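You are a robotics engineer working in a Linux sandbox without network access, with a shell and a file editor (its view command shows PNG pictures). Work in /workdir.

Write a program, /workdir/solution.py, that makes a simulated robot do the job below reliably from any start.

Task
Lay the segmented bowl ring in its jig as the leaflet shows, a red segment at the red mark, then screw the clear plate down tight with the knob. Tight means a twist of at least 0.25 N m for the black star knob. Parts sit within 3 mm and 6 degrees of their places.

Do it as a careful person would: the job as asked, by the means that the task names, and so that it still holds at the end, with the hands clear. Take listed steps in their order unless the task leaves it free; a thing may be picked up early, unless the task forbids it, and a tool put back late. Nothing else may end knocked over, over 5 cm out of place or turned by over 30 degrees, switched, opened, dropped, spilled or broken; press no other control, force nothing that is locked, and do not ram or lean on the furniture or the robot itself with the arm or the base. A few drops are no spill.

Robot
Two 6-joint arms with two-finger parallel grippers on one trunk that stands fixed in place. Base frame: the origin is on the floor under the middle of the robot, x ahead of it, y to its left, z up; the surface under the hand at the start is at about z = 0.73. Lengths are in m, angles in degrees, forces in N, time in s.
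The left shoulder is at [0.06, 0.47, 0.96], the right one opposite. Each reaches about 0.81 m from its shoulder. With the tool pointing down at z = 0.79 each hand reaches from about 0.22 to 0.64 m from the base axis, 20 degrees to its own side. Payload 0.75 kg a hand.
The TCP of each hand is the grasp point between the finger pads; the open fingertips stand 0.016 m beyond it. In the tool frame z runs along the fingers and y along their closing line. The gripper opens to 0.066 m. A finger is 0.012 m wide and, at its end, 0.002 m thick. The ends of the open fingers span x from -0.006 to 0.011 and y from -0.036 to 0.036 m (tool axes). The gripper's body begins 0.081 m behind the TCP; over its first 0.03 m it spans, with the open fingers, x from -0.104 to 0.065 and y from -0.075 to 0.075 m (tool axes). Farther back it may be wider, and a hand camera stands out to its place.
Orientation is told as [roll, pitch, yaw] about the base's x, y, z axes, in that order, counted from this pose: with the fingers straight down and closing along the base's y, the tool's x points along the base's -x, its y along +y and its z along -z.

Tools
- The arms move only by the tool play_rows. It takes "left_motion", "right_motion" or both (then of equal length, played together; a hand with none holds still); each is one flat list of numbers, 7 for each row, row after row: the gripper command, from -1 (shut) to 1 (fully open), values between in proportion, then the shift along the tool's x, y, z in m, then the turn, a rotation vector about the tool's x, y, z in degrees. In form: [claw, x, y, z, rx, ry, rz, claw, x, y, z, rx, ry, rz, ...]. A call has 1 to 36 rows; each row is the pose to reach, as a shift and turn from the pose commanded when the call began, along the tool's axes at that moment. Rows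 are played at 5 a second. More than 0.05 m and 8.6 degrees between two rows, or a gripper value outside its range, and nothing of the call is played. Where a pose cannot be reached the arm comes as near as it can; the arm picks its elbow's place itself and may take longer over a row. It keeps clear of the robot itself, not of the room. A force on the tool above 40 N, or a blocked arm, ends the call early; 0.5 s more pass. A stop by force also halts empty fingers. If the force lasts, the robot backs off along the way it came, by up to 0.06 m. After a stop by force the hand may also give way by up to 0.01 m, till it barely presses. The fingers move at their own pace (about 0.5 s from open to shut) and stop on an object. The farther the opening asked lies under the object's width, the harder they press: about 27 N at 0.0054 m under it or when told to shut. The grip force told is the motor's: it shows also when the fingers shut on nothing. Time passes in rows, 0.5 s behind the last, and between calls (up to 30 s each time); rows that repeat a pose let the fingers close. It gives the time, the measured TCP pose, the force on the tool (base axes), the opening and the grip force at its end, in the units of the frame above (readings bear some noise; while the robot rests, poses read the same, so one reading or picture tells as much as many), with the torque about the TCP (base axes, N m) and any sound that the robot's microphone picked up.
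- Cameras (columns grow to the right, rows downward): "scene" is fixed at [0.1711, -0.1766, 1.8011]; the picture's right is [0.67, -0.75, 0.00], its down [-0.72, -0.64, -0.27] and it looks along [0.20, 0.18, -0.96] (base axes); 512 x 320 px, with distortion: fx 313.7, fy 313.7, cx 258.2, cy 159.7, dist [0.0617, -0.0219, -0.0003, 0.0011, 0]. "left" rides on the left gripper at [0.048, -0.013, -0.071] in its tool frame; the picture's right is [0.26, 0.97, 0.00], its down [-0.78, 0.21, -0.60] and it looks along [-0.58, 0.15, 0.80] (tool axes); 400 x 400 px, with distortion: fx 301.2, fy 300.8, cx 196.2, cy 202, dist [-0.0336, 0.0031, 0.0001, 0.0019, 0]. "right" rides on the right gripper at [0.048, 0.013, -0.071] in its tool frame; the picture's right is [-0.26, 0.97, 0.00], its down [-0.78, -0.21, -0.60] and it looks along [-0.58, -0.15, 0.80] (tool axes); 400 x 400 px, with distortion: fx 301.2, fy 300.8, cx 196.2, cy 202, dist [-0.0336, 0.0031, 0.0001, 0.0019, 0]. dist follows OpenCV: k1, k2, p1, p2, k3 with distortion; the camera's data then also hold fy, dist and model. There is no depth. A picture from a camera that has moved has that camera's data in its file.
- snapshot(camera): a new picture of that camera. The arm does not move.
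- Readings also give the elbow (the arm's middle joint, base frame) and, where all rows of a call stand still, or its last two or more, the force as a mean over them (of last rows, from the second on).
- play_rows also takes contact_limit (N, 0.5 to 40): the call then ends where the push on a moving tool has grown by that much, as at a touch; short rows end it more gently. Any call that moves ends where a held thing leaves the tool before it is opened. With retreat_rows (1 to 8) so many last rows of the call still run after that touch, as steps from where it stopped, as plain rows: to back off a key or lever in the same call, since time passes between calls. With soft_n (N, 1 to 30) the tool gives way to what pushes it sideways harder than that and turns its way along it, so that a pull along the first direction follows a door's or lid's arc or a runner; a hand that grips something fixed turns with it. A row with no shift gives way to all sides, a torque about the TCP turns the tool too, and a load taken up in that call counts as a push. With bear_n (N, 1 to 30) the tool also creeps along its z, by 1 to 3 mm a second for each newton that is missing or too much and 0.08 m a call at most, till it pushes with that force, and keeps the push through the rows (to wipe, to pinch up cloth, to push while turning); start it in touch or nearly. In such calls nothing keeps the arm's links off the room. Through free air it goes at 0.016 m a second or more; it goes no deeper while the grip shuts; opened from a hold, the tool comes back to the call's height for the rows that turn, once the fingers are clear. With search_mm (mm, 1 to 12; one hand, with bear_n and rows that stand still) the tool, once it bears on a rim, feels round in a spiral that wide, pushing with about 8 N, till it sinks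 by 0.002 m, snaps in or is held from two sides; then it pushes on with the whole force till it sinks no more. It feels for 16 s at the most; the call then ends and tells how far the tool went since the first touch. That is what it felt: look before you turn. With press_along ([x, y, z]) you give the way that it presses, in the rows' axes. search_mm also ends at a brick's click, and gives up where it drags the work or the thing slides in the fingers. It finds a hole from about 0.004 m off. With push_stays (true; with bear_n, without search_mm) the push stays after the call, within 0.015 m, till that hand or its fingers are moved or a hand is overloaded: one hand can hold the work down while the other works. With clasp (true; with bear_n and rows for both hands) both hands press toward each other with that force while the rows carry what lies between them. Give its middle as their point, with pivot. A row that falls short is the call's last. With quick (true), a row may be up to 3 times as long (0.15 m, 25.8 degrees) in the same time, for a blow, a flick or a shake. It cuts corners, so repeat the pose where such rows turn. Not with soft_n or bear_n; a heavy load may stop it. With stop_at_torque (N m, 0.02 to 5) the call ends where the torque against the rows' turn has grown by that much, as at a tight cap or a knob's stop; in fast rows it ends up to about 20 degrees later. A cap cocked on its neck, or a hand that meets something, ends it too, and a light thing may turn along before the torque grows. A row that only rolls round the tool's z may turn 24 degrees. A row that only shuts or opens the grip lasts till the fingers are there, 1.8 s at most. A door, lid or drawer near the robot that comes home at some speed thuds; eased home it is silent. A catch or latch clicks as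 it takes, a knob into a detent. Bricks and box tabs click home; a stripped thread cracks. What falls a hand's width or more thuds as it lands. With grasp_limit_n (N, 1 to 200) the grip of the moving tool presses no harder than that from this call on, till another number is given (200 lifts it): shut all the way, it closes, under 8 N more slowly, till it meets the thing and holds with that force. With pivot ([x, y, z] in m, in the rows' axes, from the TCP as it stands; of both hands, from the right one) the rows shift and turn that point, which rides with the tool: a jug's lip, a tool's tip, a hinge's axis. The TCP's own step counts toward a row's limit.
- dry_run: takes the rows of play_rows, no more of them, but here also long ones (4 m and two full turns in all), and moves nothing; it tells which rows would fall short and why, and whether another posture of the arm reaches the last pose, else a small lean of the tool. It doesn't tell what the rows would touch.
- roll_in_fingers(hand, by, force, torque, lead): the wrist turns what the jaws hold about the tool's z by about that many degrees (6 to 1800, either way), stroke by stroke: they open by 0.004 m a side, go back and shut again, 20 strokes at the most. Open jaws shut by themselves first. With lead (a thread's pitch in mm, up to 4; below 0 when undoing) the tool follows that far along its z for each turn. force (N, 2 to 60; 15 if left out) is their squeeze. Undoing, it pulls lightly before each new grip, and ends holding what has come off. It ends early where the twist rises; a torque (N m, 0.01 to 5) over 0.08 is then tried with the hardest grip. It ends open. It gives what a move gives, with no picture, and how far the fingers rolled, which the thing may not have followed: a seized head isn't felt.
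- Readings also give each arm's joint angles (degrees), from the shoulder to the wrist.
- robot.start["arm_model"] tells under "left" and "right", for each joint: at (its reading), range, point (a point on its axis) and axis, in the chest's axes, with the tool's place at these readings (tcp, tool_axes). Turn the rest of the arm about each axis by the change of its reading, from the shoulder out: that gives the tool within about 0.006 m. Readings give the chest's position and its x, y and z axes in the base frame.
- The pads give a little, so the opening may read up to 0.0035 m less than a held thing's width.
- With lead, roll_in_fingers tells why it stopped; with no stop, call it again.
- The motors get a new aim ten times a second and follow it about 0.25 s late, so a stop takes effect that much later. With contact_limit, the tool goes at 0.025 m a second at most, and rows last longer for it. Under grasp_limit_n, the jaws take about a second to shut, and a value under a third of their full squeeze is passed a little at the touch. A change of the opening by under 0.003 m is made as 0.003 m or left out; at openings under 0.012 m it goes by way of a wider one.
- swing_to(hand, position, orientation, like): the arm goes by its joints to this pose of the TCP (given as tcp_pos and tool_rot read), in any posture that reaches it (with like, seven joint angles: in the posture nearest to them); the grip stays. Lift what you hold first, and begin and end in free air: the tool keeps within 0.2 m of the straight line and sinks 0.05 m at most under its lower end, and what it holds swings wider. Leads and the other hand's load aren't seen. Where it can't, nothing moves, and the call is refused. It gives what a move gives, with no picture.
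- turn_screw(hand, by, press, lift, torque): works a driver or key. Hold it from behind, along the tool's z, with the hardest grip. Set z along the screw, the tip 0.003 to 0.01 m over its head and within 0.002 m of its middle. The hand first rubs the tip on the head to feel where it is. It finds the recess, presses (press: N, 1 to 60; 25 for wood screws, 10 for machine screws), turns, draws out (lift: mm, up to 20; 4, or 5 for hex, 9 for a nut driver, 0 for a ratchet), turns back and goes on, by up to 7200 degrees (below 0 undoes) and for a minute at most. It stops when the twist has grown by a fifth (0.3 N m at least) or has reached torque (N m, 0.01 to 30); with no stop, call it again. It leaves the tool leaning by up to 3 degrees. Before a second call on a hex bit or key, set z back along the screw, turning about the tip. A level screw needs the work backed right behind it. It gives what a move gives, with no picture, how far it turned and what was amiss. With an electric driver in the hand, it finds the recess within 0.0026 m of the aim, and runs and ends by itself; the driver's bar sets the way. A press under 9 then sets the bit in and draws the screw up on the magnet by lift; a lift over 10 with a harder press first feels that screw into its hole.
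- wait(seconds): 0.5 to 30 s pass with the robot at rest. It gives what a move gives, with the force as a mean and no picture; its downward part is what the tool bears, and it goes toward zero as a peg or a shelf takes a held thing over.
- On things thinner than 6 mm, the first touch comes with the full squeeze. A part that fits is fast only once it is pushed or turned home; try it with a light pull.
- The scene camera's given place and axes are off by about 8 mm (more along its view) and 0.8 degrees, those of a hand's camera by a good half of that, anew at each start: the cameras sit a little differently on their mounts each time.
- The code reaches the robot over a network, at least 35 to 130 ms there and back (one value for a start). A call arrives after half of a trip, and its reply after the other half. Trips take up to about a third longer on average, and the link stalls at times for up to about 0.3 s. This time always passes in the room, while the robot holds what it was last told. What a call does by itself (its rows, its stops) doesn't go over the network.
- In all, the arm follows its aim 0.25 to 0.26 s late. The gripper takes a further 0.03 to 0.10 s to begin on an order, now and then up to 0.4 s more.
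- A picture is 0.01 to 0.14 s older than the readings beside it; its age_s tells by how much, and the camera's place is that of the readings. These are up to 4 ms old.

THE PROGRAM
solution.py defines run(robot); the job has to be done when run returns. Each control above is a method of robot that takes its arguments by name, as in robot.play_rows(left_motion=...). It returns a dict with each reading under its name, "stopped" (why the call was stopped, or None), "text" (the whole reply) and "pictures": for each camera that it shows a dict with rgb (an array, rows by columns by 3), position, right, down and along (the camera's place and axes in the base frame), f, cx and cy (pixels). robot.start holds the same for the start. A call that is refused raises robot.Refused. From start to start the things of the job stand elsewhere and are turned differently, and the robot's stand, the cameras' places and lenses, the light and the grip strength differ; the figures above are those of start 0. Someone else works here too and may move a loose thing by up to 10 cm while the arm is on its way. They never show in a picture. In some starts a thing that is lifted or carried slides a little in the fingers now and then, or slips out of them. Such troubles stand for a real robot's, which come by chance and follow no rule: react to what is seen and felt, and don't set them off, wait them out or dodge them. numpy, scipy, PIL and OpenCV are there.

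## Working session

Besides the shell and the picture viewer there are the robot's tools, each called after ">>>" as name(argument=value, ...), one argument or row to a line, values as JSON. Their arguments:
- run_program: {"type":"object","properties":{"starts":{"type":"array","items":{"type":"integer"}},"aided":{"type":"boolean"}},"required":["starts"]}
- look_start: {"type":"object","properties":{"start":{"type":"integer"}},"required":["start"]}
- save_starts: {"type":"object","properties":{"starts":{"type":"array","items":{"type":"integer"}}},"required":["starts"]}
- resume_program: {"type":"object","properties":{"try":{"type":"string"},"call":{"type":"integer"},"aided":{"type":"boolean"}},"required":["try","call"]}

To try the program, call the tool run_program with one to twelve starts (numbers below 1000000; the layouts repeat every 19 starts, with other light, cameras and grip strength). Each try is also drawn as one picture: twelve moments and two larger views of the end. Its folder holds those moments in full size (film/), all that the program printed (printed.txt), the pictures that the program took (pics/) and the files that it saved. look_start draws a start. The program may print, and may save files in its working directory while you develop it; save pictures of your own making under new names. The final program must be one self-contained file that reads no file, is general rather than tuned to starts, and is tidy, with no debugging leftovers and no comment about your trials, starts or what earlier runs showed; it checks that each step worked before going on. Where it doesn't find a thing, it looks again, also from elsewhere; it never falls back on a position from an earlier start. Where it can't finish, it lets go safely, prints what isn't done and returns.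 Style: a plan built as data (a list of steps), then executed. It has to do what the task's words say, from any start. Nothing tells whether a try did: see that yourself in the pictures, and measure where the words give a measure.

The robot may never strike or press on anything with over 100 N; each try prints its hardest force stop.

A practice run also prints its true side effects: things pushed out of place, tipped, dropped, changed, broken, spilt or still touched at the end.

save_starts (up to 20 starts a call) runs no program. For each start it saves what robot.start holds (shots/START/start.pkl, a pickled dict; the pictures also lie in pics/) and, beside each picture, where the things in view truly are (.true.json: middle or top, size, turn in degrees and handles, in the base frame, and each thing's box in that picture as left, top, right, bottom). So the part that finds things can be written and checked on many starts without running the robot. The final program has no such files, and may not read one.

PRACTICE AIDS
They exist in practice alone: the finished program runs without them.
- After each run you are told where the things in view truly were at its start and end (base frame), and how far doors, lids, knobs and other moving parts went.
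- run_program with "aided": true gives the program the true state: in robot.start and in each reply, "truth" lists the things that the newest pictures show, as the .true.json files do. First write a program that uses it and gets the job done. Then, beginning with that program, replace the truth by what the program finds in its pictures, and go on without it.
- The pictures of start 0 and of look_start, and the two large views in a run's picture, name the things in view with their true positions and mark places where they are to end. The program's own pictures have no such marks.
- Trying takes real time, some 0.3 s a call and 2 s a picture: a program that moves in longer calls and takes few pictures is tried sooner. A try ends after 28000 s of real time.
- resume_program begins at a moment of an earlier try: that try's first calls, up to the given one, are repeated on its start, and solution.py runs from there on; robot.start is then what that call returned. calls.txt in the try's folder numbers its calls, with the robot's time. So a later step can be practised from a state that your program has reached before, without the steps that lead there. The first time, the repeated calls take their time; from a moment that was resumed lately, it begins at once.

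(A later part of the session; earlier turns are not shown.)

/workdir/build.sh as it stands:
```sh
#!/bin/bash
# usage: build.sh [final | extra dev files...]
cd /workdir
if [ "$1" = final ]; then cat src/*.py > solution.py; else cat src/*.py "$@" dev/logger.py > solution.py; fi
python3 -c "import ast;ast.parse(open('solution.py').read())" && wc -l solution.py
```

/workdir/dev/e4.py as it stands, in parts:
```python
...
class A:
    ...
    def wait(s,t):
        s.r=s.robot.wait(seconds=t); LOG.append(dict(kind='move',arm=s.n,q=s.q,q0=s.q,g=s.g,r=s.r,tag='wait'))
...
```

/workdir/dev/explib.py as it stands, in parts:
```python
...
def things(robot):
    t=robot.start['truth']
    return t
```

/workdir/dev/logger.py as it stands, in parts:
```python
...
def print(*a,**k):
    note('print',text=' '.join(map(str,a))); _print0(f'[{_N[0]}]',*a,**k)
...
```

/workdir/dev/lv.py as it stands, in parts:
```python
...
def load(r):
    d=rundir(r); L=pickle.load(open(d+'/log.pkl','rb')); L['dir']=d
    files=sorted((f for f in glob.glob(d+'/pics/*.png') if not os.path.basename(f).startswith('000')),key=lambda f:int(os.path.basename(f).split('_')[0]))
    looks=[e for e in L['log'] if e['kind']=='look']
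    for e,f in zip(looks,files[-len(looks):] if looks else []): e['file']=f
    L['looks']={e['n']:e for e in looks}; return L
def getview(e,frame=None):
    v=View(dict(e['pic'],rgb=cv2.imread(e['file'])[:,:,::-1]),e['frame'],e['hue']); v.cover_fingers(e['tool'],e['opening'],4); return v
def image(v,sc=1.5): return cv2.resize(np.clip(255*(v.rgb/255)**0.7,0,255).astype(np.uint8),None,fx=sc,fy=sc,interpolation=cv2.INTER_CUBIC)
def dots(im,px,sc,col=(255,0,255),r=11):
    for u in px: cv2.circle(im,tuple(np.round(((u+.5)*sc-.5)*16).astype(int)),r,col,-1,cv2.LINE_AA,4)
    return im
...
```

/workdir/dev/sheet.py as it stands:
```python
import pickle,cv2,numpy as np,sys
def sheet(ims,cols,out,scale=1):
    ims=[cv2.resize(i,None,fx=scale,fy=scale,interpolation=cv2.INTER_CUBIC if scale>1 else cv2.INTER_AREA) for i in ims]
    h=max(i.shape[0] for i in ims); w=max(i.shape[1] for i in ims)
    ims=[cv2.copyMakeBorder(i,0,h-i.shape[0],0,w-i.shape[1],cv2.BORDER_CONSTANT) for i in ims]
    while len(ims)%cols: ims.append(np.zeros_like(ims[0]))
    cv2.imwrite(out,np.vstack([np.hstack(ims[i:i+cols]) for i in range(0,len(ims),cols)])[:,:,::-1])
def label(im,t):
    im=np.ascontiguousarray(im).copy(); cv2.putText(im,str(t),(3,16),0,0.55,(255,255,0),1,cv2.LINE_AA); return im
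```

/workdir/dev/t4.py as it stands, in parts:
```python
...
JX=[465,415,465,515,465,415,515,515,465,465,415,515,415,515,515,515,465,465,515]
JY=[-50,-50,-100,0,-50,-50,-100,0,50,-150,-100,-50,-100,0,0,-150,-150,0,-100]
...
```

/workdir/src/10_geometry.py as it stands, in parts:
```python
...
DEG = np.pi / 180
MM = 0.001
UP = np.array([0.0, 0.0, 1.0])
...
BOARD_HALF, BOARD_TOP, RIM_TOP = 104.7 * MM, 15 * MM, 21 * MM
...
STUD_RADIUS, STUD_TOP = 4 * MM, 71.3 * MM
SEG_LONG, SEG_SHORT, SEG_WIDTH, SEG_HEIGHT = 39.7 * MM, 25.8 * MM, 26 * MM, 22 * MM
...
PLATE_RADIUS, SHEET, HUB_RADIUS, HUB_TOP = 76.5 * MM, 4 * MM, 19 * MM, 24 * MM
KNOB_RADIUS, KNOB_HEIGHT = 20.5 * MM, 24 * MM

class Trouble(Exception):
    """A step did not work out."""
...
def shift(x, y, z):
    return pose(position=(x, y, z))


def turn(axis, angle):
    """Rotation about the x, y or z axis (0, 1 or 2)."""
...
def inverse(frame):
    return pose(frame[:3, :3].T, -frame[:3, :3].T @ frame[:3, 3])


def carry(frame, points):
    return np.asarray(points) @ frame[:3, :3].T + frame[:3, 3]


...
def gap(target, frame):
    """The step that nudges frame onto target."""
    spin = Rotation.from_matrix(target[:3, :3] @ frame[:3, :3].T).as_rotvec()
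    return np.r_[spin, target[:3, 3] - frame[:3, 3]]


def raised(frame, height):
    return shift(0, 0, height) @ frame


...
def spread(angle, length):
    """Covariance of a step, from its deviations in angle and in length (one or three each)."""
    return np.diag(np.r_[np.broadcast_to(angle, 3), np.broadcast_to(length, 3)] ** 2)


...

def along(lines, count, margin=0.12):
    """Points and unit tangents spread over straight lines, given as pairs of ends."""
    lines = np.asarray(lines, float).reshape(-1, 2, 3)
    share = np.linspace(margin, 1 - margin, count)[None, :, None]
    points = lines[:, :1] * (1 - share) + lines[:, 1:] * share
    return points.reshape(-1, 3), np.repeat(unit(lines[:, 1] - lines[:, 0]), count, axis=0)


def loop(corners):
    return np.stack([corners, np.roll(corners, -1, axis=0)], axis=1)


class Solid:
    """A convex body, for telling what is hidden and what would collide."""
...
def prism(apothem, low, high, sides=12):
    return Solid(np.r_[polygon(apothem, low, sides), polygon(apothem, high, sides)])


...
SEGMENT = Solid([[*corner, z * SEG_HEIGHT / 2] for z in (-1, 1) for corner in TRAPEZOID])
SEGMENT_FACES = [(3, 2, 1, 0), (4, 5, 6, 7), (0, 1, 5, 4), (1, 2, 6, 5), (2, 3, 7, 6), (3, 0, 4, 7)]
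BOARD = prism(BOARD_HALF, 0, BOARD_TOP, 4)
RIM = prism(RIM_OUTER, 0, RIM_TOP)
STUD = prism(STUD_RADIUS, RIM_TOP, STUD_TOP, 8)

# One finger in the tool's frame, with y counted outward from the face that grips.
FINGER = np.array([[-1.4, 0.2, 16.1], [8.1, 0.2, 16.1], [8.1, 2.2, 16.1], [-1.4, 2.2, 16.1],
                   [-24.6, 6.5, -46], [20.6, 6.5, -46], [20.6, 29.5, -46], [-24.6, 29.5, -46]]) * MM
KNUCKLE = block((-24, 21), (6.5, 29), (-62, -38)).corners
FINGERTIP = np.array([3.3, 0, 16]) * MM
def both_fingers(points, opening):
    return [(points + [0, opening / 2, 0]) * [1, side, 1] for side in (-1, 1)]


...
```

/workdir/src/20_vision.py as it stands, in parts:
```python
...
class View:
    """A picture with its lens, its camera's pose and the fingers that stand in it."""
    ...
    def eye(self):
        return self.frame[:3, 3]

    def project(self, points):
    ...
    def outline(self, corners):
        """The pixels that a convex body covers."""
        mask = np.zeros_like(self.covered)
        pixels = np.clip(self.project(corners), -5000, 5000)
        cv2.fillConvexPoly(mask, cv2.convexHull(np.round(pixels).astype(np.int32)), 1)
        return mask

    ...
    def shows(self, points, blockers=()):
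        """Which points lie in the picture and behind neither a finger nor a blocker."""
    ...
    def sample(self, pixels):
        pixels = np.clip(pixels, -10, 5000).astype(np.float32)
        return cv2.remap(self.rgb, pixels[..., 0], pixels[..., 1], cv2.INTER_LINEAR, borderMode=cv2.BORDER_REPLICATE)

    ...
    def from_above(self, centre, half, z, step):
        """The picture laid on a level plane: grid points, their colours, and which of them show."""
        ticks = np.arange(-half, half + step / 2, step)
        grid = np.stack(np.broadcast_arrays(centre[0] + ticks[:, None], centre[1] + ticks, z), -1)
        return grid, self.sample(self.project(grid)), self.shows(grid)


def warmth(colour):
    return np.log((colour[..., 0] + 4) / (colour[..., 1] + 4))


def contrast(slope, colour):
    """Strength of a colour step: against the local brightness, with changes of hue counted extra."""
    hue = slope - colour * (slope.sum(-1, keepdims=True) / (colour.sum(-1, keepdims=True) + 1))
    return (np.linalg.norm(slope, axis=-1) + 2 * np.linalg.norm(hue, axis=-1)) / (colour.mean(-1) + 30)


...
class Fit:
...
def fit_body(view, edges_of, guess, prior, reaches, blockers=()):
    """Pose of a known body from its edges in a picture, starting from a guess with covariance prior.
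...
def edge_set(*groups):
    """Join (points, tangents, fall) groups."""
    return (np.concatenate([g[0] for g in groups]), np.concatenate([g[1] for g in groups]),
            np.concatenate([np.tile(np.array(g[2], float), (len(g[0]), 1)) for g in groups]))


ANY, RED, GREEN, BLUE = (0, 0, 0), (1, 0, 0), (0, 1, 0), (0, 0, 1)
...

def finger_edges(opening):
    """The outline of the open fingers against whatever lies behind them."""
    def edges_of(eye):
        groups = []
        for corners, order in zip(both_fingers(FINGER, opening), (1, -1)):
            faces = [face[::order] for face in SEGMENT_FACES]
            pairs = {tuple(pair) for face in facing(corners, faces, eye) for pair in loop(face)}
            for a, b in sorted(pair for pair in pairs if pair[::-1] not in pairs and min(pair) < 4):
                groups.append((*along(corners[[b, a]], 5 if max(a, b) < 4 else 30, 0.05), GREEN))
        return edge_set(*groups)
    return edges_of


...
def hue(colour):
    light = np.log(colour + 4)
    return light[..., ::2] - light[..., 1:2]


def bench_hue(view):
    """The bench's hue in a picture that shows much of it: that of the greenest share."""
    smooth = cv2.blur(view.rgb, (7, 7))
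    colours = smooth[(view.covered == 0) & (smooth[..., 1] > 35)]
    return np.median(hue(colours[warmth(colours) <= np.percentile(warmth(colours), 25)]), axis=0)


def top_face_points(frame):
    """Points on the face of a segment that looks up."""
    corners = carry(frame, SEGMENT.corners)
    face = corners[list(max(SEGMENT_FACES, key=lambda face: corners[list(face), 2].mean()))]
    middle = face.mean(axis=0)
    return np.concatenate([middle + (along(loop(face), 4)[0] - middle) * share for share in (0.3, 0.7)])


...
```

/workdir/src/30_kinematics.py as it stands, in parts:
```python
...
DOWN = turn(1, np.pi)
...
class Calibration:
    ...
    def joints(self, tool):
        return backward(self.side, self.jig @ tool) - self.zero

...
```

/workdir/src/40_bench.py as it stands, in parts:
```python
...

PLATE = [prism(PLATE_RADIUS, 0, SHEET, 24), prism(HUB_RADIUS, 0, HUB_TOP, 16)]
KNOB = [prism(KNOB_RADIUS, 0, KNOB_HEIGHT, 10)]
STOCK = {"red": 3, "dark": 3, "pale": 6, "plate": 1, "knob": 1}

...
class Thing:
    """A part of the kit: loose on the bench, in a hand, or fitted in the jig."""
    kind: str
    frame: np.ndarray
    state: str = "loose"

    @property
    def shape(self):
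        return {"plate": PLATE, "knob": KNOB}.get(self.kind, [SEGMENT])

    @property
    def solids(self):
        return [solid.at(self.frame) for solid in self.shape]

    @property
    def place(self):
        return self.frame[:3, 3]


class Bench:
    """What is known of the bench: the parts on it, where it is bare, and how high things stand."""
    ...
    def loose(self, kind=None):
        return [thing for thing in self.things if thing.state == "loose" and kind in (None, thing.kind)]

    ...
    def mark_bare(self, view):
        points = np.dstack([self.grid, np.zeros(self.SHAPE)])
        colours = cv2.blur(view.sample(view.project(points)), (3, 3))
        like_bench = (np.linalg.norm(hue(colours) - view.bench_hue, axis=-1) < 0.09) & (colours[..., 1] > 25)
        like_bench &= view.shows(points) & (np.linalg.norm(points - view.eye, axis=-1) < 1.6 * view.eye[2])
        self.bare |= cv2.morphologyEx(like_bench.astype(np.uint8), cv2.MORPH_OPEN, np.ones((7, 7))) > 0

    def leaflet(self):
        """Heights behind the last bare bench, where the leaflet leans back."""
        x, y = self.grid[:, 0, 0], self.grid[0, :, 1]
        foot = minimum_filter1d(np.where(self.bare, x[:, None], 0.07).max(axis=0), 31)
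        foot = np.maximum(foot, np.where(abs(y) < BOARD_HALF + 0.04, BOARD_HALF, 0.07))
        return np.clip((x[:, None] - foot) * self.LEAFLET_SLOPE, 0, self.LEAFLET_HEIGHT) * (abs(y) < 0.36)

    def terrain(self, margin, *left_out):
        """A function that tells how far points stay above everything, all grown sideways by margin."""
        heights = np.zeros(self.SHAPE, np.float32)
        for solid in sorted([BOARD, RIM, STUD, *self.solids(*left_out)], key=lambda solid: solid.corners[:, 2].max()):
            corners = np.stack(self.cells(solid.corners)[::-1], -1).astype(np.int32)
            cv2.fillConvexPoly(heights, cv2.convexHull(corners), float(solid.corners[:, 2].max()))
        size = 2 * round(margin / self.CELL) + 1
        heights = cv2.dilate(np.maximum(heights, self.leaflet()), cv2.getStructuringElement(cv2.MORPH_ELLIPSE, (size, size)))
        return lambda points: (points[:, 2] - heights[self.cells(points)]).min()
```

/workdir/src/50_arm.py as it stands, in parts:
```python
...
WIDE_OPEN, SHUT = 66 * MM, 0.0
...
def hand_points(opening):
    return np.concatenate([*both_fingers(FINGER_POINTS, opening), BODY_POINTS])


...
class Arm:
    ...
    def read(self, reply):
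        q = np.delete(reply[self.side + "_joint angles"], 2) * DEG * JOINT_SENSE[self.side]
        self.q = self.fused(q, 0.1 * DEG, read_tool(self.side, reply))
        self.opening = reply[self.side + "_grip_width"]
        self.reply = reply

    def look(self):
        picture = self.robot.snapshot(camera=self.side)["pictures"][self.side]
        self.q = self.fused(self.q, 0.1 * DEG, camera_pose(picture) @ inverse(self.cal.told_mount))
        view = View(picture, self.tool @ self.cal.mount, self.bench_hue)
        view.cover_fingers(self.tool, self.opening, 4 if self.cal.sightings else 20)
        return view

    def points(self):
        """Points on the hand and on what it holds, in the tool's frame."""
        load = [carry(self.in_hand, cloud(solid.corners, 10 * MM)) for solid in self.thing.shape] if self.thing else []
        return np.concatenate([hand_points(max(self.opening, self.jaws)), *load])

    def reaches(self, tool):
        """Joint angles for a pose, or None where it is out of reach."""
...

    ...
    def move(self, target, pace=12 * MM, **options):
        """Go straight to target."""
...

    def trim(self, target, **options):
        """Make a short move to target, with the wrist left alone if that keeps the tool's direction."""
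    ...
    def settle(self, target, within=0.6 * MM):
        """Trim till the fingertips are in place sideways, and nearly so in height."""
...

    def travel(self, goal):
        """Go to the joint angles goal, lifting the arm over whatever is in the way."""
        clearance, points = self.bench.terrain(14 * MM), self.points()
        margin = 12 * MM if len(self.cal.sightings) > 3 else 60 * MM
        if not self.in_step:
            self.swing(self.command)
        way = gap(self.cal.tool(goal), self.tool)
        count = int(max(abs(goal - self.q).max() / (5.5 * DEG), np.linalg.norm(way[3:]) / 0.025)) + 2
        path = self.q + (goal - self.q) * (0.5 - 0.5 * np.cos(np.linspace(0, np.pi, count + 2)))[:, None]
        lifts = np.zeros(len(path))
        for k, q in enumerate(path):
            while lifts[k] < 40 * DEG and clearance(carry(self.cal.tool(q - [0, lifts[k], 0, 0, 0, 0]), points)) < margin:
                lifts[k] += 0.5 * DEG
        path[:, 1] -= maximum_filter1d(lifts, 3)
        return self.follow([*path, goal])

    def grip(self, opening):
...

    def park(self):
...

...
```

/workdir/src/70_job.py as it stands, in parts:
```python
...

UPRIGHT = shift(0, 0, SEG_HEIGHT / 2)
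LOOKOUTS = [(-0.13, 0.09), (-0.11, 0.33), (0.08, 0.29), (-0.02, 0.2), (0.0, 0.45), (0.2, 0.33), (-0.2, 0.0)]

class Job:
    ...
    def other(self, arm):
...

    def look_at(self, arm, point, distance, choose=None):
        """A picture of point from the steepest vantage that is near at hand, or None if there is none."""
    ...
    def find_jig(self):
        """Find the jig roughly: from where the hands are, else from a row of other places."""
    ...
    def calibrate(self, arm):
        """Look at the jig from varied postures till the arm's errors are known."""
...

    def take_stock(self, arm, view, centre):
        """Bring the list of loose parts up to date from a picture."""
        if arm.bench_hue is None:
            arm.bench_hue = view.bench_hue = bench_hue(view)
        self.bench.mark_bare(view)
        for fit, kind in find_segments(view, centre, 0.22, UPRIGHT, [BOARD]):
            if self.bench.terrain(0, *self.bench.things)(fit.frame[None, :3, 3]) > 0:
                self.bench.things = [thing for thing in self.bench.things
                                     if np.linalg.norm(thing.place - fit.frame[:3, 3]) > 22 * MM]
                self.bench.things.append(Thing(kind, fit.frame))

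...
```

View /workdir/dev/a.png

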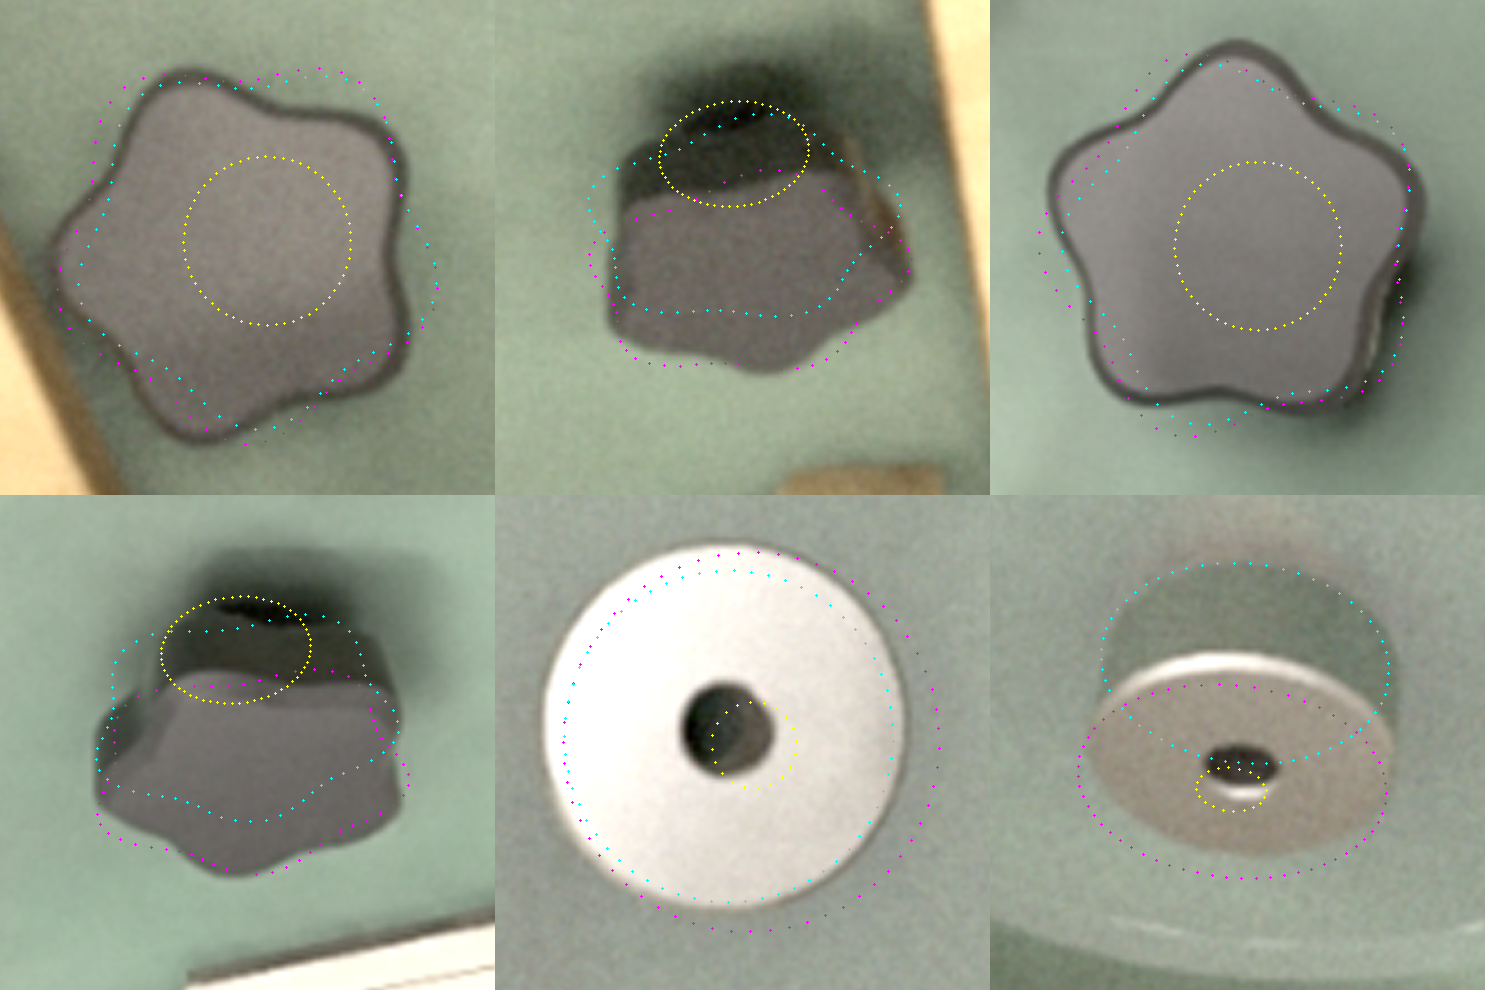

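```bash
cd /workdir && python3 - <<'EOF'
p='src/10_geometry.py'; s=open(p).read()
s=s.replace('''KNOB_RADIUS, KNOB_HEIGHT = 20.5 * MM, 24 * MM''','''KNOB_RADIUS, KNOB_LOBE, KNOB_NECK, KNOB_HEIGHT = 18.9 * MM, 1.85 * MM, 11 * MM, 24 * MM''')
s=s.replace('''def along(lines''','''def star(radius, lobe, z, count):
    """Points round a circle, or round five lobes that stand out from it."""
    angles = np.arange(count) * 2 * np.pi / count
    radii = radius + lobe * np.cos(5 * angles)
    return np.c_[radii * np.cos(angles), radii * np.sin(angles), np.full(count, z)]


def along(lines''')
s=s.replace('''STUD = prism(STUD_RADIUS, RIM_TOP, STUD_TOP, 8)
''','''STUD = prism(STUD_RADIUS, RIM_TOP, STUD_TOP, 8)

# The frames of plate and knob are in the middle of their undersides; a lobe of the knob lies on x.
PLATE = [prism(PLATE_RADIUS, 0, SHEET, 24), prism(HUB_RADIUS, 0, HUB_TOP, 16)]
KNOB = [Solid(np.r_[star(KNOB_RADIUS, KNOB_LOBE, 0, 20), star(KNOB_RADIUS, KNOB_LOBE, KNOB_HEIGHT, 20)])]
''')
open(p,'w').write(s)

p='src/20_vision.py'; s=open(p).read()
s=s.replace('''def finger_edges(opening):''','''def curve(corners):
    return along(loop(corners), 1, 0.5)


def plate_edges(eye):
    return edge_set((*curve(star(HUB_RADIUS - 0.7 * MM, 0, HUB_TOP, 72)), ANY),
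                    (*curve(star(4.6 * MM, 0, HUB_TOP, 20)[::-1]), GREEN))


def knob_edges(eye):
    """The outline of the head's top: past its bevel on the near side, at the bevel's ridge on the far side."""
    points, tangents = curve(star(KNOB_RADIUS, KNOB_LOBE, KNOB_HEIGHT - 1.5 * MM, 80))
    sight = eye - points
    far = (sight * np.cross(tangents, UP)).sum(axis=1) < -0.8 * sight[:, 2]
    points[far] = curve(star(KNOB_RADIUS - 1.2 * MM, KNOB_LOBE, KNOB_HEIGHT, 80))[0][far]
    return edge_set((points, tangents, ANY))


def finger_edges(opening):''')
a=s.index('def top_face_points')
s=s[:a]+'''def like_bench(view, colours):
    return (np.linalg.norm(hue(colours) - view.bench_hue, axis=-1) < 0.09) & (colours[..., 1] > 25)


def within(outline, *shares):
    """Points on copies of an outline that are scaled about its middle."""
    middle, points = outline.mean(axis=0), along(loop(outline), max(16 // len(outline), 1))[0]
    return np.concatenate([middle + (points - middle) * share for share in shares])


def tell_segment(view, top, blockers):
    """'red', 'dark' or 'pale' by the colour within the outline top, or None if that is no wood."""
    inside, around = view.colour(within(top, 0.3, 0.7), blockers), view.colour(within(top, 2.1, 2.6), blockers)
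    if inside is None or around is None or warmth(inside) - view.bench_hue[0] < 0.16:
        return None
    if warmth(inside) - view.bench_hue[0] > 0.85:
        return "red"
    return "dark" if inside[1] < 0.85 * around[1] else "pale"


def tell_plate(view, top, blockers):
    hole, steel = view.colour(within(top, 0.08, 0.15), blockers), view.colour(within(top, 0.5, 0.8), blockers)
    plain = hole is not None and steel is not None and warmth(steel) - view.bench_hue[0] < 0.45
    return "plate" if plain and hole[1] < 0.7 * steel[1] else None


def tell_knob(view, top, blockers):
    inside, around = view.colour(within(top, 0.3, 0.7), blockers), view.colour(within(top, 1.5, 1.9), blockers)
    plain = inside is not None and around is not None and 0.05 < warmth(inside) - view.bench_hue[0] < 0.42
    return "knob" if plain and inside[1] < 0.9 * around[1] else None


@dataclass(eq=False)
class Model:
    """A kind of part as it rests on a level surface: its pose over the origin, and how it shows."""
    shape: list
    rest: np.ndarray
    top: np.ndarray
    period: float
    edges_of: object
    tell: object


def resting_segment(rest):
    corners = carry(rest, SEGMENT.corners)
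    top = max(SEGMENT_FACES, key=lambda face: corners[list(face), 2].mean())
    return Model([SEGMENT], raised(rest, -corners[:, 2].min()), SEGMENT.corners[list(top)], 360 * DEG, segment_edges, tell_segment)


UPRIGHT = resting_segment(np.eye(4))
FLAT_PLATE = Model(PLATE, np.eye(4), star(HUB_RADIUS - 0.7 * MM, 0, HUB_TOP, 16), DEG, plate_edges, tell_plate)
STANDING_KNOB = Model(KNOB, np.eye(4), star(KNOB_RADIUS, KNOB_LOBE, KNOB_HEIGHT - MM, 20), 72 * DEG, knob_edges, tell_knob)


def match_outline(view, centre, half, outline, period):
    """Places and headings where a level outline shows best, as (score, x, y, heading)."""
    step = 1.25 * MM
    grid, colours, seen = view.from_above(centre, half, outline[:, 2].mean(), step)
    colours = cv2.GaussianBlur(colours, (0, 0), 0.8)
    level = cv2.GaussianBlur(colours, (0, 0), 2)
    slopes = np.gradient(colours, axis=(0, 1))
    inner = cv2.erode(seen.astype(np.uint8), np.ones((3, 3))) > 0
    sharp = [np.minimum(contrast(slopes[0] * np.cos(a) + slopes[1] * np.sin(a), level), 3) for a in np.arange(24) * 7.5 * DEG]
    sharp = [cv2.dilate(np.where(inner, np.clip((sharp[k] - sharp[k - 12]) / 0.2, 0, 1), 0.3).astype(np.float32),
                        np.ones((2, 2))) for k in range(24)]
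    best, best_heading = np.zeros((2, *seen.shape), np.float32)
    for angle in np.arange(0, period - 1e-6, 7.5 * DEG):
        points, tangents = along(loop(carry(turn(2, angle), outline)), 20 // len(outline), 0.12 if len(outline) < 8 else 0.5)
        across = np.round(np.arctan2(-tangents[:, 0], tangents[:, 1]) / (7.5 * DEG)).astype(int) % 24
        votes = np.array([np.roll(sharp[k], -np.round(p[:2] / step).astype(int), (0, 1)) for p, k in zip(points, across)])
        sides = votes.reshape(4, -1, *seen.shape).mean(axis=1)
        score = 0.7 * sides.mean(axis=0) + 0.3 * sides.min(axis=0)
        best_heading[score > best] = angle
        best = np.maximum(best, score)
    peaks = np.argwhere((best == maximum_filter(best, 9)) & (best > 0.45) & seen)
    return sorted(((best[i, j], *grid[i, j, :2], best_heading[i, j]) for i, j in peaks), reverse=True)


def find_parts(view, centre, half, model, floor=0.0, blockers=()):
    """Parts that rest as in model at the height floor, as (fit, kind)."""
    rest = raised(model.rest, floor)
    prior = spread((0.5 * DEG, 0.5 * DEG, 10 * DEG), (4 * MM, 4 * MM, 1.5 * MM))
    found = []
    for _, x, y, angle in match_outline(view, centre, half, carry(rest, model.top), model.period)[:40]:
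        guess = shift(x, y, 0) @ turn(2, angle) @ rest
        if model.tell(view, carry(guess, model.top), blockers):
            reach = max(4, round(2.5 * MM * view.focal[0] / np.linalg.norm(guess[:3, 3] - view.eye)))
            fit = fit_body(view, model.edges_of, guess, prior, (reach, 3, 2), blockers)
            kind = model.tell(view, carry(fit.frame, model.top), blockers)
            if kind and fit.hits >= 35 and fit.share > 0.66:
                found.append((fit, kind))
    return found
'''
open(p,'w').write(s)

p='src/40_bench.py'; s=open(p).read()
s=s.replace('''PLATE = [prism(PLATE_RADIUS, 0, SHEET, 24), prism(HUB_RADIUS, 0, HUB_TOP, 16)]
KNOB = [prism(KNOB_RADIUS, 0, KNOB_HEIGHT, 10)]
''','')
s=s.replace('''    kind: str
    frame: np.ndarray
    state: str = "loose"

    @property
    def shape(self):
        return {"plate": PLATE, "knob": KNOB}.get(self.kind, [SEGMENT])
''','''    kind: str
    model: Model
    frame: np.ndarray
    state: str = "loose"
''').replace('for solid in self.shape]','for solid in self.model.shape]')
s=s.replace('''        colours = cv2.blur(view.sample(view.project(points)), (3, 3))
        like_bench = (np.linalg.norm(hue(colours) - view.bench_hue, axis=-1) < 0.09) & (colours[..., 1] > 25)
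        like_bench &= view.shows(points) & (np.linalg.norm(points - view.eye, axis=-1) < 1.6 * view.eye[2])
        self.bare |= cv2.morphologyEx(like_bench.astype(np.uint8), cv2.MORPH_OPEN, np.ones((7, 7))) > 0
''','''        bare = like_bench(view, cv2.blur(view.sample(view.project(points)), (3, 3)))
        bare &= view.shows(points) & (np.linalg.norm(points - view.eye, axis=-1) < 1.6 * view.eye[2])
        self.bare |= cv2.morphologyEx(bare.astype(np.uint8), cv2.MORPH_OPEN, np.ones((7, 7))) > 0

    def take_stock(self, view, centre, half, models):
        """Bring the loose parts up to date from a picture. Returns those that it shows."""
        clearance, shown = self.terrain(0, *self.loose()), []
        found = [(*item, model) for model in models for item in find_parts(view, centre, half, model, 0, [BOARD])]
        for fit, kind, model in sorted(found, key=lambda item: -item[0].share):
            place = fit.frame[:3, 3]
            if clearance(place[None]) < -8 * MM or any(np.linalg.norm(place - thing.place) < 22 * MM for thing in shown):
                continue
            thing = next((thing for thing in self.loose(kind) if np.linalg.norm(place - thing.place) < 22 * MM), None)
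            if thing is None:
                thing = Thing(kind, model, fit.frame)
                self.things.append(thing)
            thing.model, thing.frame = model, fit.frame
            shown.append(thing)
        for thing in self.loose():
            colour = view.colour(within(carry(thing.frame, thing.model.top), 0.3, 0.7))
            replaced = any(np.linalg.norm(other.place - thing.place) < 22 * MM for other in shown)
            if thing not in shown and (replaced or colour is not None and like_bench(view, colour)):
                self.things.remove(thing)
        return shown
''')
s=s.replace('''    def terrain(self, margin, *left_out):
        """A function that tells how far points stay above everything, all grown sideways by margin."""
        heights = np.zeros(self.SHAPE, np.float32)''','''    def terrain(self, margin, *left_out, floor=0.0):
        """A function that tells how far points stay above everything, all grown sideways by margin."""
        heights = np.zeros(self.SHAPE, np.float32)''').replace('np.maximum(heights, self.leaflet())','np.maximum(heights, self.leaflet()).clip(floor)')
open(p,'w').write(s)

p='src/50_arm.py'; s=open(p).read()
s=s.replace('self.thing.shape]','self.thing.model.shape]').replace('''        clearance, points = self.bench.terrain(14 * MM), self.points()
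        margin''','''        clearance, points = self.bench.terrain(14 * MM, floor=HUB_TOP), self.points()
        margin''')
open(p,'w').write(s)

p='src/70_job.py'; s=open(p).read()
s=s.replace('UPRIGHT = shift(0, 0, SEG_HEIGHT / 2)\n','')
a=s.index('    def take_stock')
s=s[:a]+'''    def inspect(self, arm, point, distance=0.3, models=(UPRIGHT, FLAT_PLATE, STANDING_KNOB)):
        view = self.look_at(arm, point, distance)
        if view:
            if arm.bench_hue is None:
                arm.bench_hue = view.bench_hue = bench_hue(view)
            self.bench.mark_bare(view)
            self.bench.take_stock(view, point, 0.22, models)

    def survey(self, arm):
        for x, y in LOOKOUTS[:3]:
            self.inspect(arm, (x, y if arm.side == "left" else -y))

    def pick(self, arm, thing, grasp, opening):
        """Take a loose thing, with the tool at grasp in the thing's frame."""
        self.other(arm).park()
        arm.jaws = WIDE_OPEN
        arm.travel(arm.cal.joints(raised(thing.frame @ grasp, 45 * MM)))
        before = thing.frame
        if thing not in self.bench.take_stock(arm.look(), thing.place, 0.1, [thing.model]):
            raise Trouble(f"the {thing.kind} part is not where it was")
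        target = thing.frame @ grasp
        arm.jaws = opening
        arm.move(raised(target, 24 * MM))
        arm.settle(raised(target, 17 * MM), 1 * MM)
        arm.trim(target)
        arm.grip(SHUT)
        arm.thing, arm.in_hand, thing.state = thing, inverse(arm.tool) @ thing.frame, "held"
        arm.move(raised(arm.tool, 35 * MM))

    def check_hold(self, arm, view):
        """Measure how the held thing lies between the fingers."""
        in_tool = View(view.picture, arm.cal.mount)
        fingers = [Solid(corners) for corners in both_fingers(FINGER, arm.opening)]
        fit = fit_body(in_tool, arm.thing.model.edges_of, arm.in_hand, spread(8 * DEG, 4 * MM), (14, 9, 6, 4, 3), fingers)
        arm.in_hand = fit.frame
        return fit
'''
open(p,'w').write(s)
EOF
cat > dev/e6.py <<'EOF'

def grasp_of(flip,lean,tilt,depth):
    return turn(2,flip)@shift(-8*MM*lean/(40*DEG),0,11*MM-depth+5*MM*abs(np.sin(lean)))@turn(0,tilt)@turn(1,lean)@DOWN@shift(*-FINGERTIP)
def run(robot):
    job=Job(robot); job.find_jig(); arm=job.arms[0]
    job.calibrate(arm); job.survey(arm)
    print([(t.kind,(t.place[:2]*1e3).round().tolist()) for t in job.bench.things])
    for lean,tilt,depth in ((0,0,13),(0,7,11),(0,14,9),(0,20,8),(35,0,13),(35,14,9)):
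        best=None
        for t in job.bench.loose():
            if t.model is not UPRIGHT: continue
            cl=job.bench.terrain(6*MM,t)
            for flip in (0,np.pi):
                g=grasp_of(flip,lean*DEG,tilt*DEG,depth*MM); T=t.frame@g
                if all(arm.reaches(raised(T,h)) is not None for h in (0,.045)) and cl(carry(T,hand_points(.044)))>2*MM: best=(t,g)
        if not best: print('none'); continue
        t,g=best
        try: job.pick(arm,t,g,44*MM)
        except Trouble as e: print(e); continue
        o=[f'{lean} {tilt} {t.kind} open {arm.opening*1e3:.1f} F {arm.reply["right_gripper_force"]}']; home=arm.q
        for k in range(2):
            f=job.check_hold(arm,arm.look()); o.append(f'{f.hits} {f.share:.2f} {gap(g@f.frame,np.eye(4))/np.r_[[DEG]*3,[MM]*3]}')
            if k==0: arm.travel(home+[0.3,-0.2,0,0,0,0.0]); arm.travel(home); arm.read(robot.wait(seconds=10))
        print(' | '.join(o))
        T=t.frame@inverse(arm.in_hand); arm.move(raised(T,10*MM)); arm.trim(raised(T,0.5*MM)); arm.grip(44*MM); arm.thing=None; t.state='loose'; arm.move(raised(arm.tool,45*MM))
EOF
./build.sh dev/e6.py; cd dev; cat > t7.py <<'EOF'
from lv import *
ims=[]
for r in sys.argv[1:]:
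  L=load(r); B=Bench()
  for n,e in L['looks'].items():
    if 'survey' in e['who'] or e['who'].startswith('look_at<run'):
        v=getview(e); v.bench_hue=bench_hue(v) if e['hue'] is None else e['hue']; B.mark_bare(v)
        c=v.eye+v.frame[:3,2]*v.eye[2]/-v.frame[2,2]
        sh=B.take_stock(v,c,0.22,(UPRIGHT,FLAT_PLATE,STANDING_KNOB)); im=image(v,1)
        for t in sh: dots(im,v.project(carry(t.frame,t.model.edges_of(carry(inverse(t.frame),v.eye))[0])),1)
        ims.append(label(im,f"{n} "+''.join(t.kind[0] if t.kind!='plate' else 'P' for t in sh)))
  print(r,sorted((t.kind,*(t.place[:2]*1e3).round().tolist()) for t in B.things))
  ims.append(cv2.resize(np.dstack([B.bare*255,B.leaflet()*900,B.bare*100]).astype(np.uint8)[150:550,150:750],(400,266)))
sheet(ims,5,'a.png',0.95)
EOF
python3 t7.py s15 s1
```

```text
1090 solution.py
s15 [('dark', -150.0, -3.0), ('dark', -144.0, -70.0), ('dark', -30.0, -265.0), ('knob', -52.0, -132.0), ('pale', -158.0, 326.0), ('pale', -140.0, 273.0), ('pale', -129.0, -215.0), ('pale', -57.0, 155.0), ('pale', 15.0, 380.0), ('pale', 49.0, -138.0), ('red', -132.0, -339.0), ('red', -118.0, 192.0), ('red', 15.0, -376.0)]
s1 [('dark', -163.0, -206.0), ('dark', -131.0, 37.0), ('dark', -112.0, -281.0), ('knob', 55.0, -212.0), ('pale', -165.0, 206.0), ('pale', -126.0, 407.0), ('pale', -119.0, 141.0), ('pale', -104.0, 289.0), ('pale', -85.0, -182.0), ('pale', -11.0, -194.0), ('plate', 127.0, 299.0), ('red', -159.0, -363.0), ('red', -37.0, 290.0), ('red', -8.0, -299.0)]
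```

View /workdir/dev/a.png

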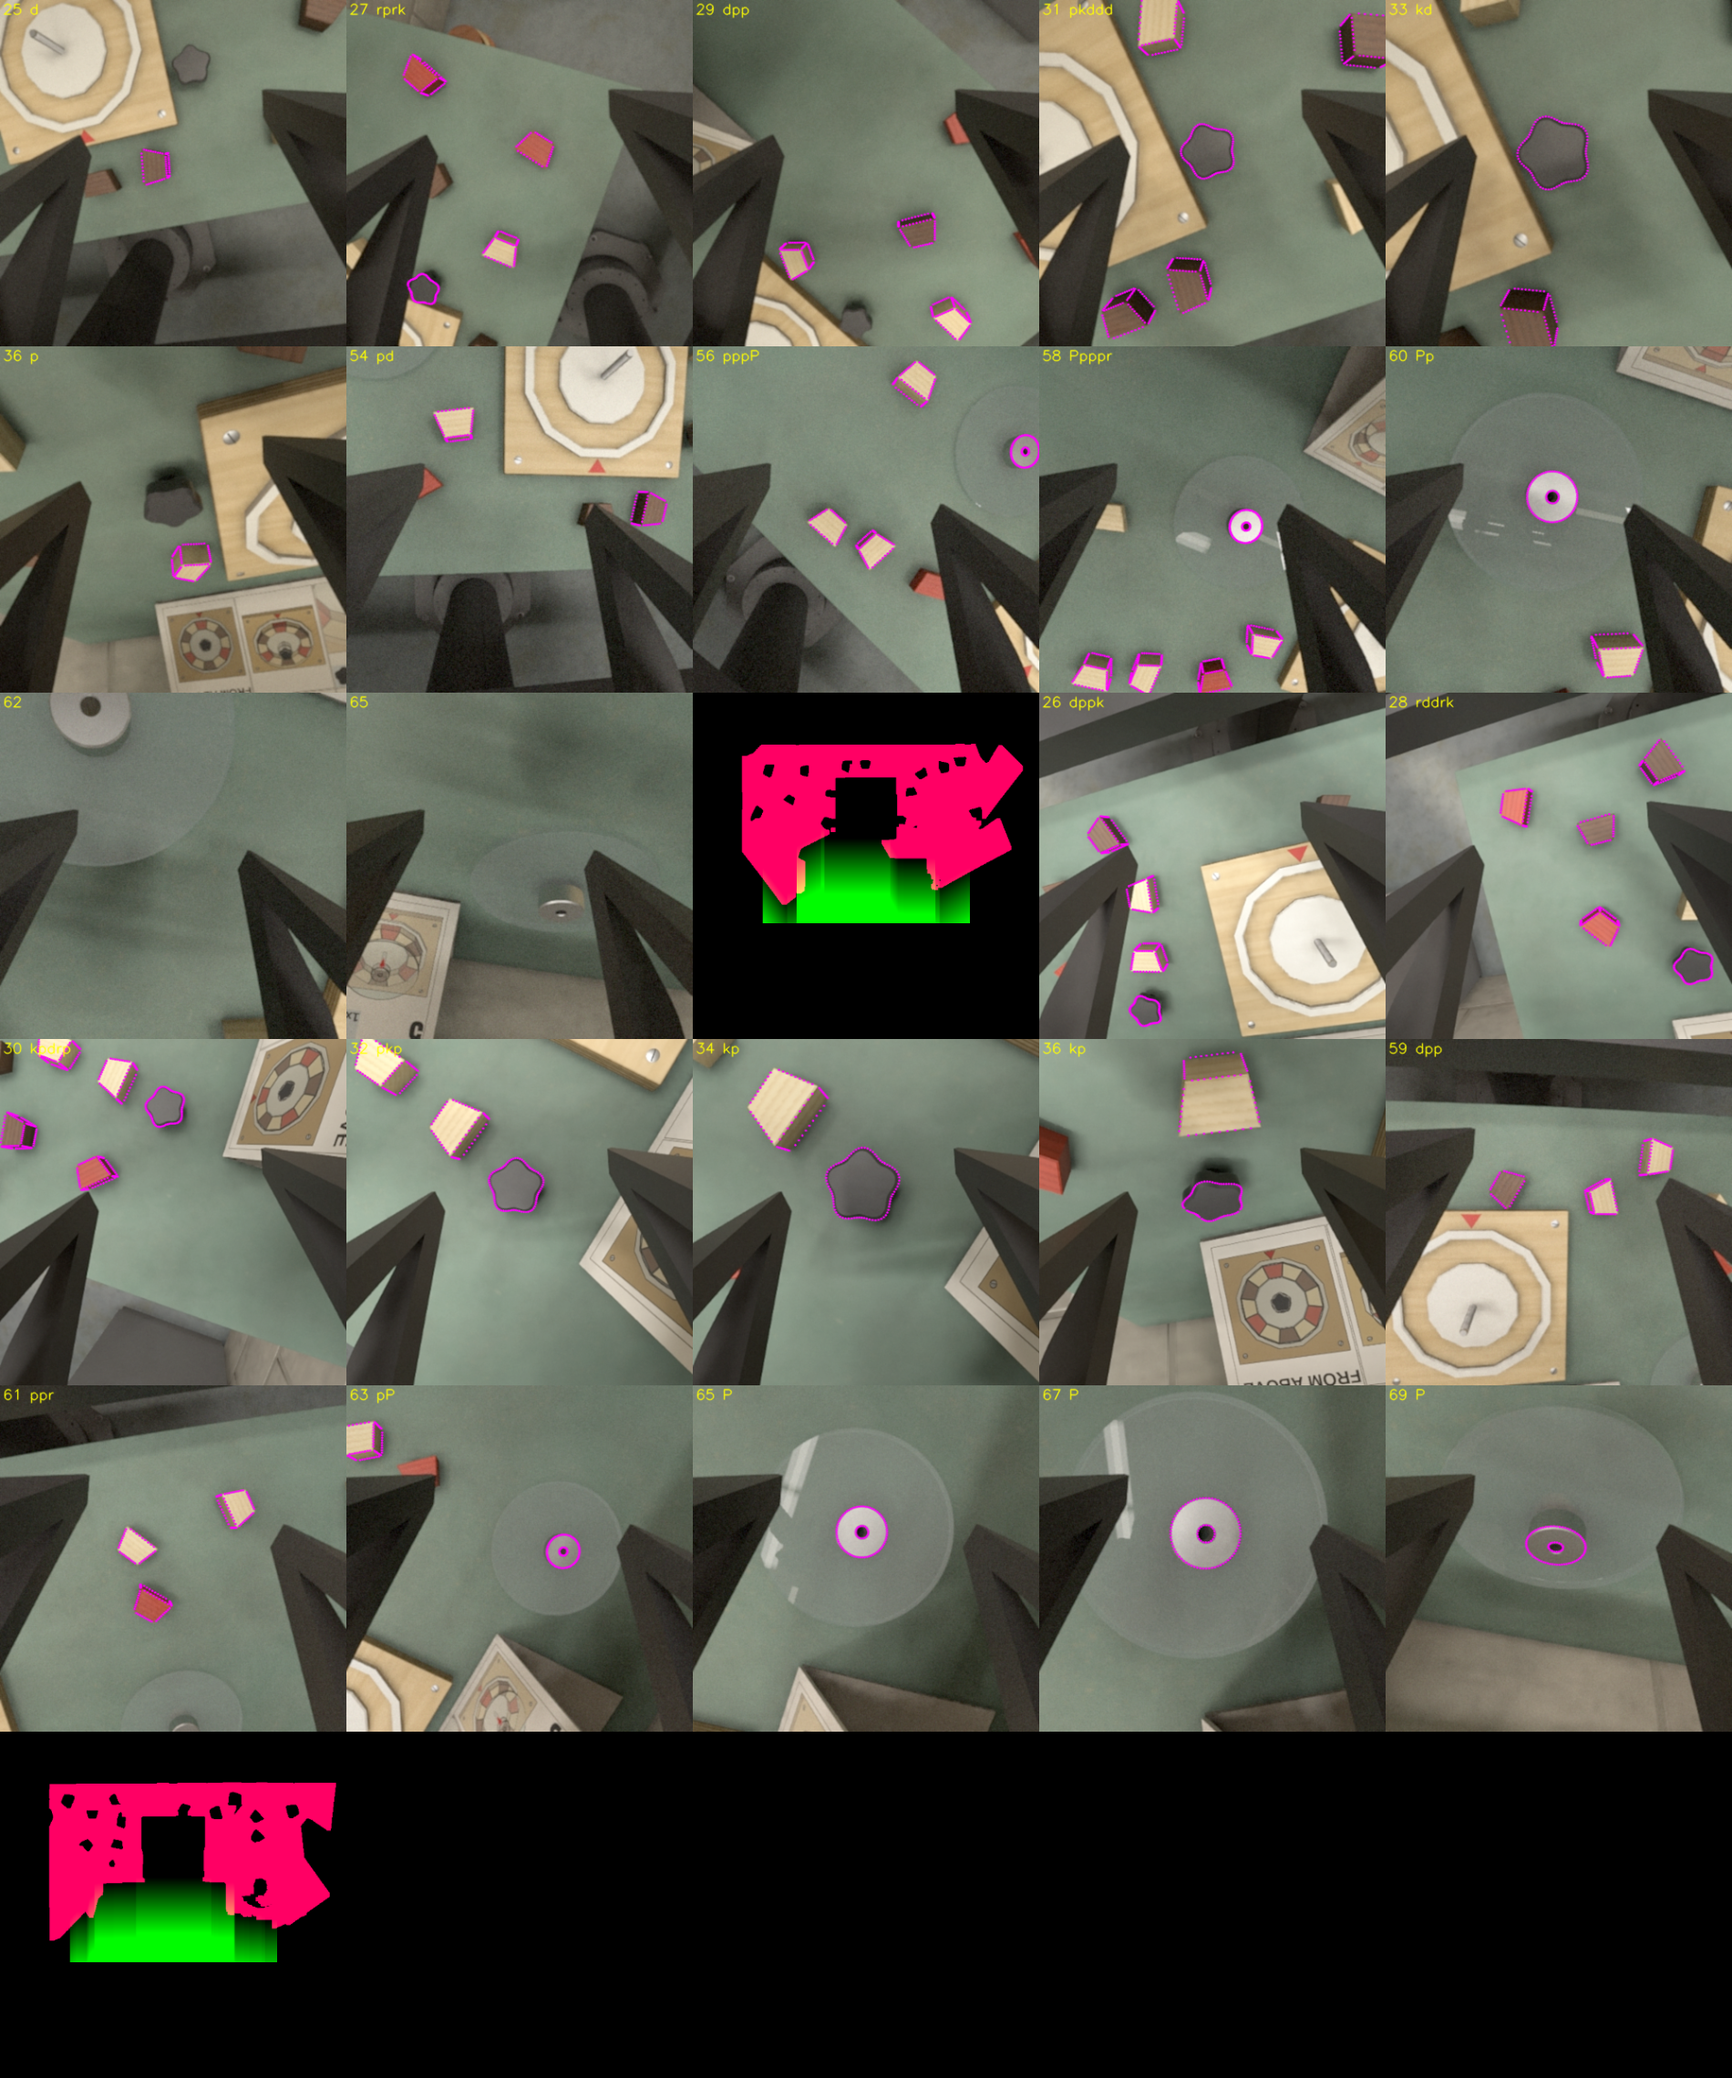

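```bash
cd /workdir && sed -i 's/inside\[1\] < 0.9 \* around\[1\] else None/inside[1] < 1.1 * around[1] else None/' src/20_vision.py && ./build.sh dev/e6.py
```

```text
1090 solution.py
```

>>> run_program(
  starts=[12],
  aided=true,
)

```text
start 12: the program ran to its end; ended at 323 s after 142 calls; force stops 0; side effects: none; picture: runs/010_start12/film.png
truly, at the start (base frame, m): red segment middle [0.291, 0.152, 0.741], turned 19.0 degrees; pale segment middle [0.27, -0.269, 0.741], turned 107.0 degrees; dark segment middle [0.228, 0.081, 0.741], turned -179.0 degrees; pale segment middle [0.334, -0.242, 0.741], turned 0.0 degrees; red segment middle [0.443, -0.497, 0.741], turned 81.0 degrees; pale segment middle [0.278, 0.22, 0.741], turned -65.0 degrees; dark segment middle [0.293, -0.336, 0.741], turned 59.0 degrees; pale segment middle [0.252, -0.029, 0.741], turned 10.0 degrees; red segment middle [0.27, -0.429, 0.741], turned 170.0 degrees; pale segment middle [0.379, 0.185, 0.741], turned 13.0 degrees; dark segment middle [0.371, -0.365, 0.741], turned 92.0 degrees; pale segment middle [0.295, 0.047, 0.741], turned -45.0 degrees; clear press plate middle [0.535, 0.145, 0.742], turned -106.0 degrees; black star knob middle [0.408, -0.232, 0.742], turned 81.0 degrees; hardwood dowel middle [0.655, -0.177, 1.274], turned -90.0 degrees; timber offcut middle [0.65, -0.115, 1.277], turned -85.0 degrees
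truly, at the end (base frame, m): red segment middle [0.291, 0.152, 0.741], turned 19.0 degrees; pale segment middle [0.27, -0.269, 0.741], turned 107.0 degrees; dark segment middle [0.228, 0.081, 0.741], turned -179.0 degrees; pale segment middle [0.334, -0.242, 0.741], turned 0.0 degrees; red segment middle [0.443, -0.495, 0.741], turned 78.0 degrees; pale segment middle [0.278, 0.22, 0.741], turned -65.0 degrees; dark segment middle [0.293, -0.336, 0.741], turned 59.0 degrees; pale segment middle [0.252, -0.029, 0.741], turned 10.0 degrees; red segment middle [0.27, -0.429, 0.741], turned 170.0 degrees; pale segment middle [0.379, 0.185, 0.741], turned 13.0 degrees; dark segment middle [0.371, -0.365, 0.741], turned 92.0 degrees; pale segment middle [0.295, 0.047, 0.741], turned -45.0 degrees; clear press plate middle [0.535, 0.145, 0.742], turned -106.0 degrees; black star knob middle [0.408, -0.232, 0.742], turned 81.0 degrees; dark wooden button middle [0.315, 0.48, 0.749], turned -90.0 degrees; brass cap nut middle [0.315, 0.525, 0.758], turned -90.0 degrees
[30] [('pale', [-164.0, 71.0]), ('dark', [-123.0, -236.0]), ('pale', [-145.0, -168.0]), ('dark', [-45.0, -265.0]), ('pale', [-82.0, -142.0]), ('red', [-146.0, -328.0]), ('red', [27.0, -397.0])]
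[47] 0 0 red open 25.0 F 21.7 | 57 0.90 [ 0.57  0.8  -0.41 -0.73 -0.04  0.01] | 51 0.81 [ 0.72 -1.98 -0.53 -1.24 -0.07 -0.51]
[64] 0 7 red open 25.0 F 22.0 | 48 0.76 [-6.15 -1.98 -0.25 -0.84  0.22  2.77] | 49 0.78 [-6.52 -2.08 -0.15 -0.82  0.21  2.81]
[80] 0 14 red open 25.6 F 22.2 | 56 0.97 [-7.08  0.81  0.02 -0.39 -0.13 -1.23] | 54 0.93 [-7.58  0.55 -0.06 -0.38 -0.14 -1.2 ]
[102] 0 20 red open 25.6 F 22.0 | 56 1.00 [ 8.58 -0.85 -0.09  0.26  0.69 -3.09] | 56 1.00 [ 9.04 -1.    0.08  0.26  0.76 -3.15]
[120] 35 0 red open 25.0 F 22.1 | 25 0.89 [-0.21  0.83 -0.35  0.41  0.55 -1.98] | 25 0.89 [-0.57  1.   -0.36  0.39  0.46 -1.95]
[138] 35 14 red open 25.1 F 21.9 | 23 0.77 [-0.84 -1.33 -0.94 -2.03  0.01 -0.53] | 22 0.73 [-0.97 -2.58 -0.78 -1.84 -0.05 -0.51]
calls 142 t 322.6 cpu 9
```

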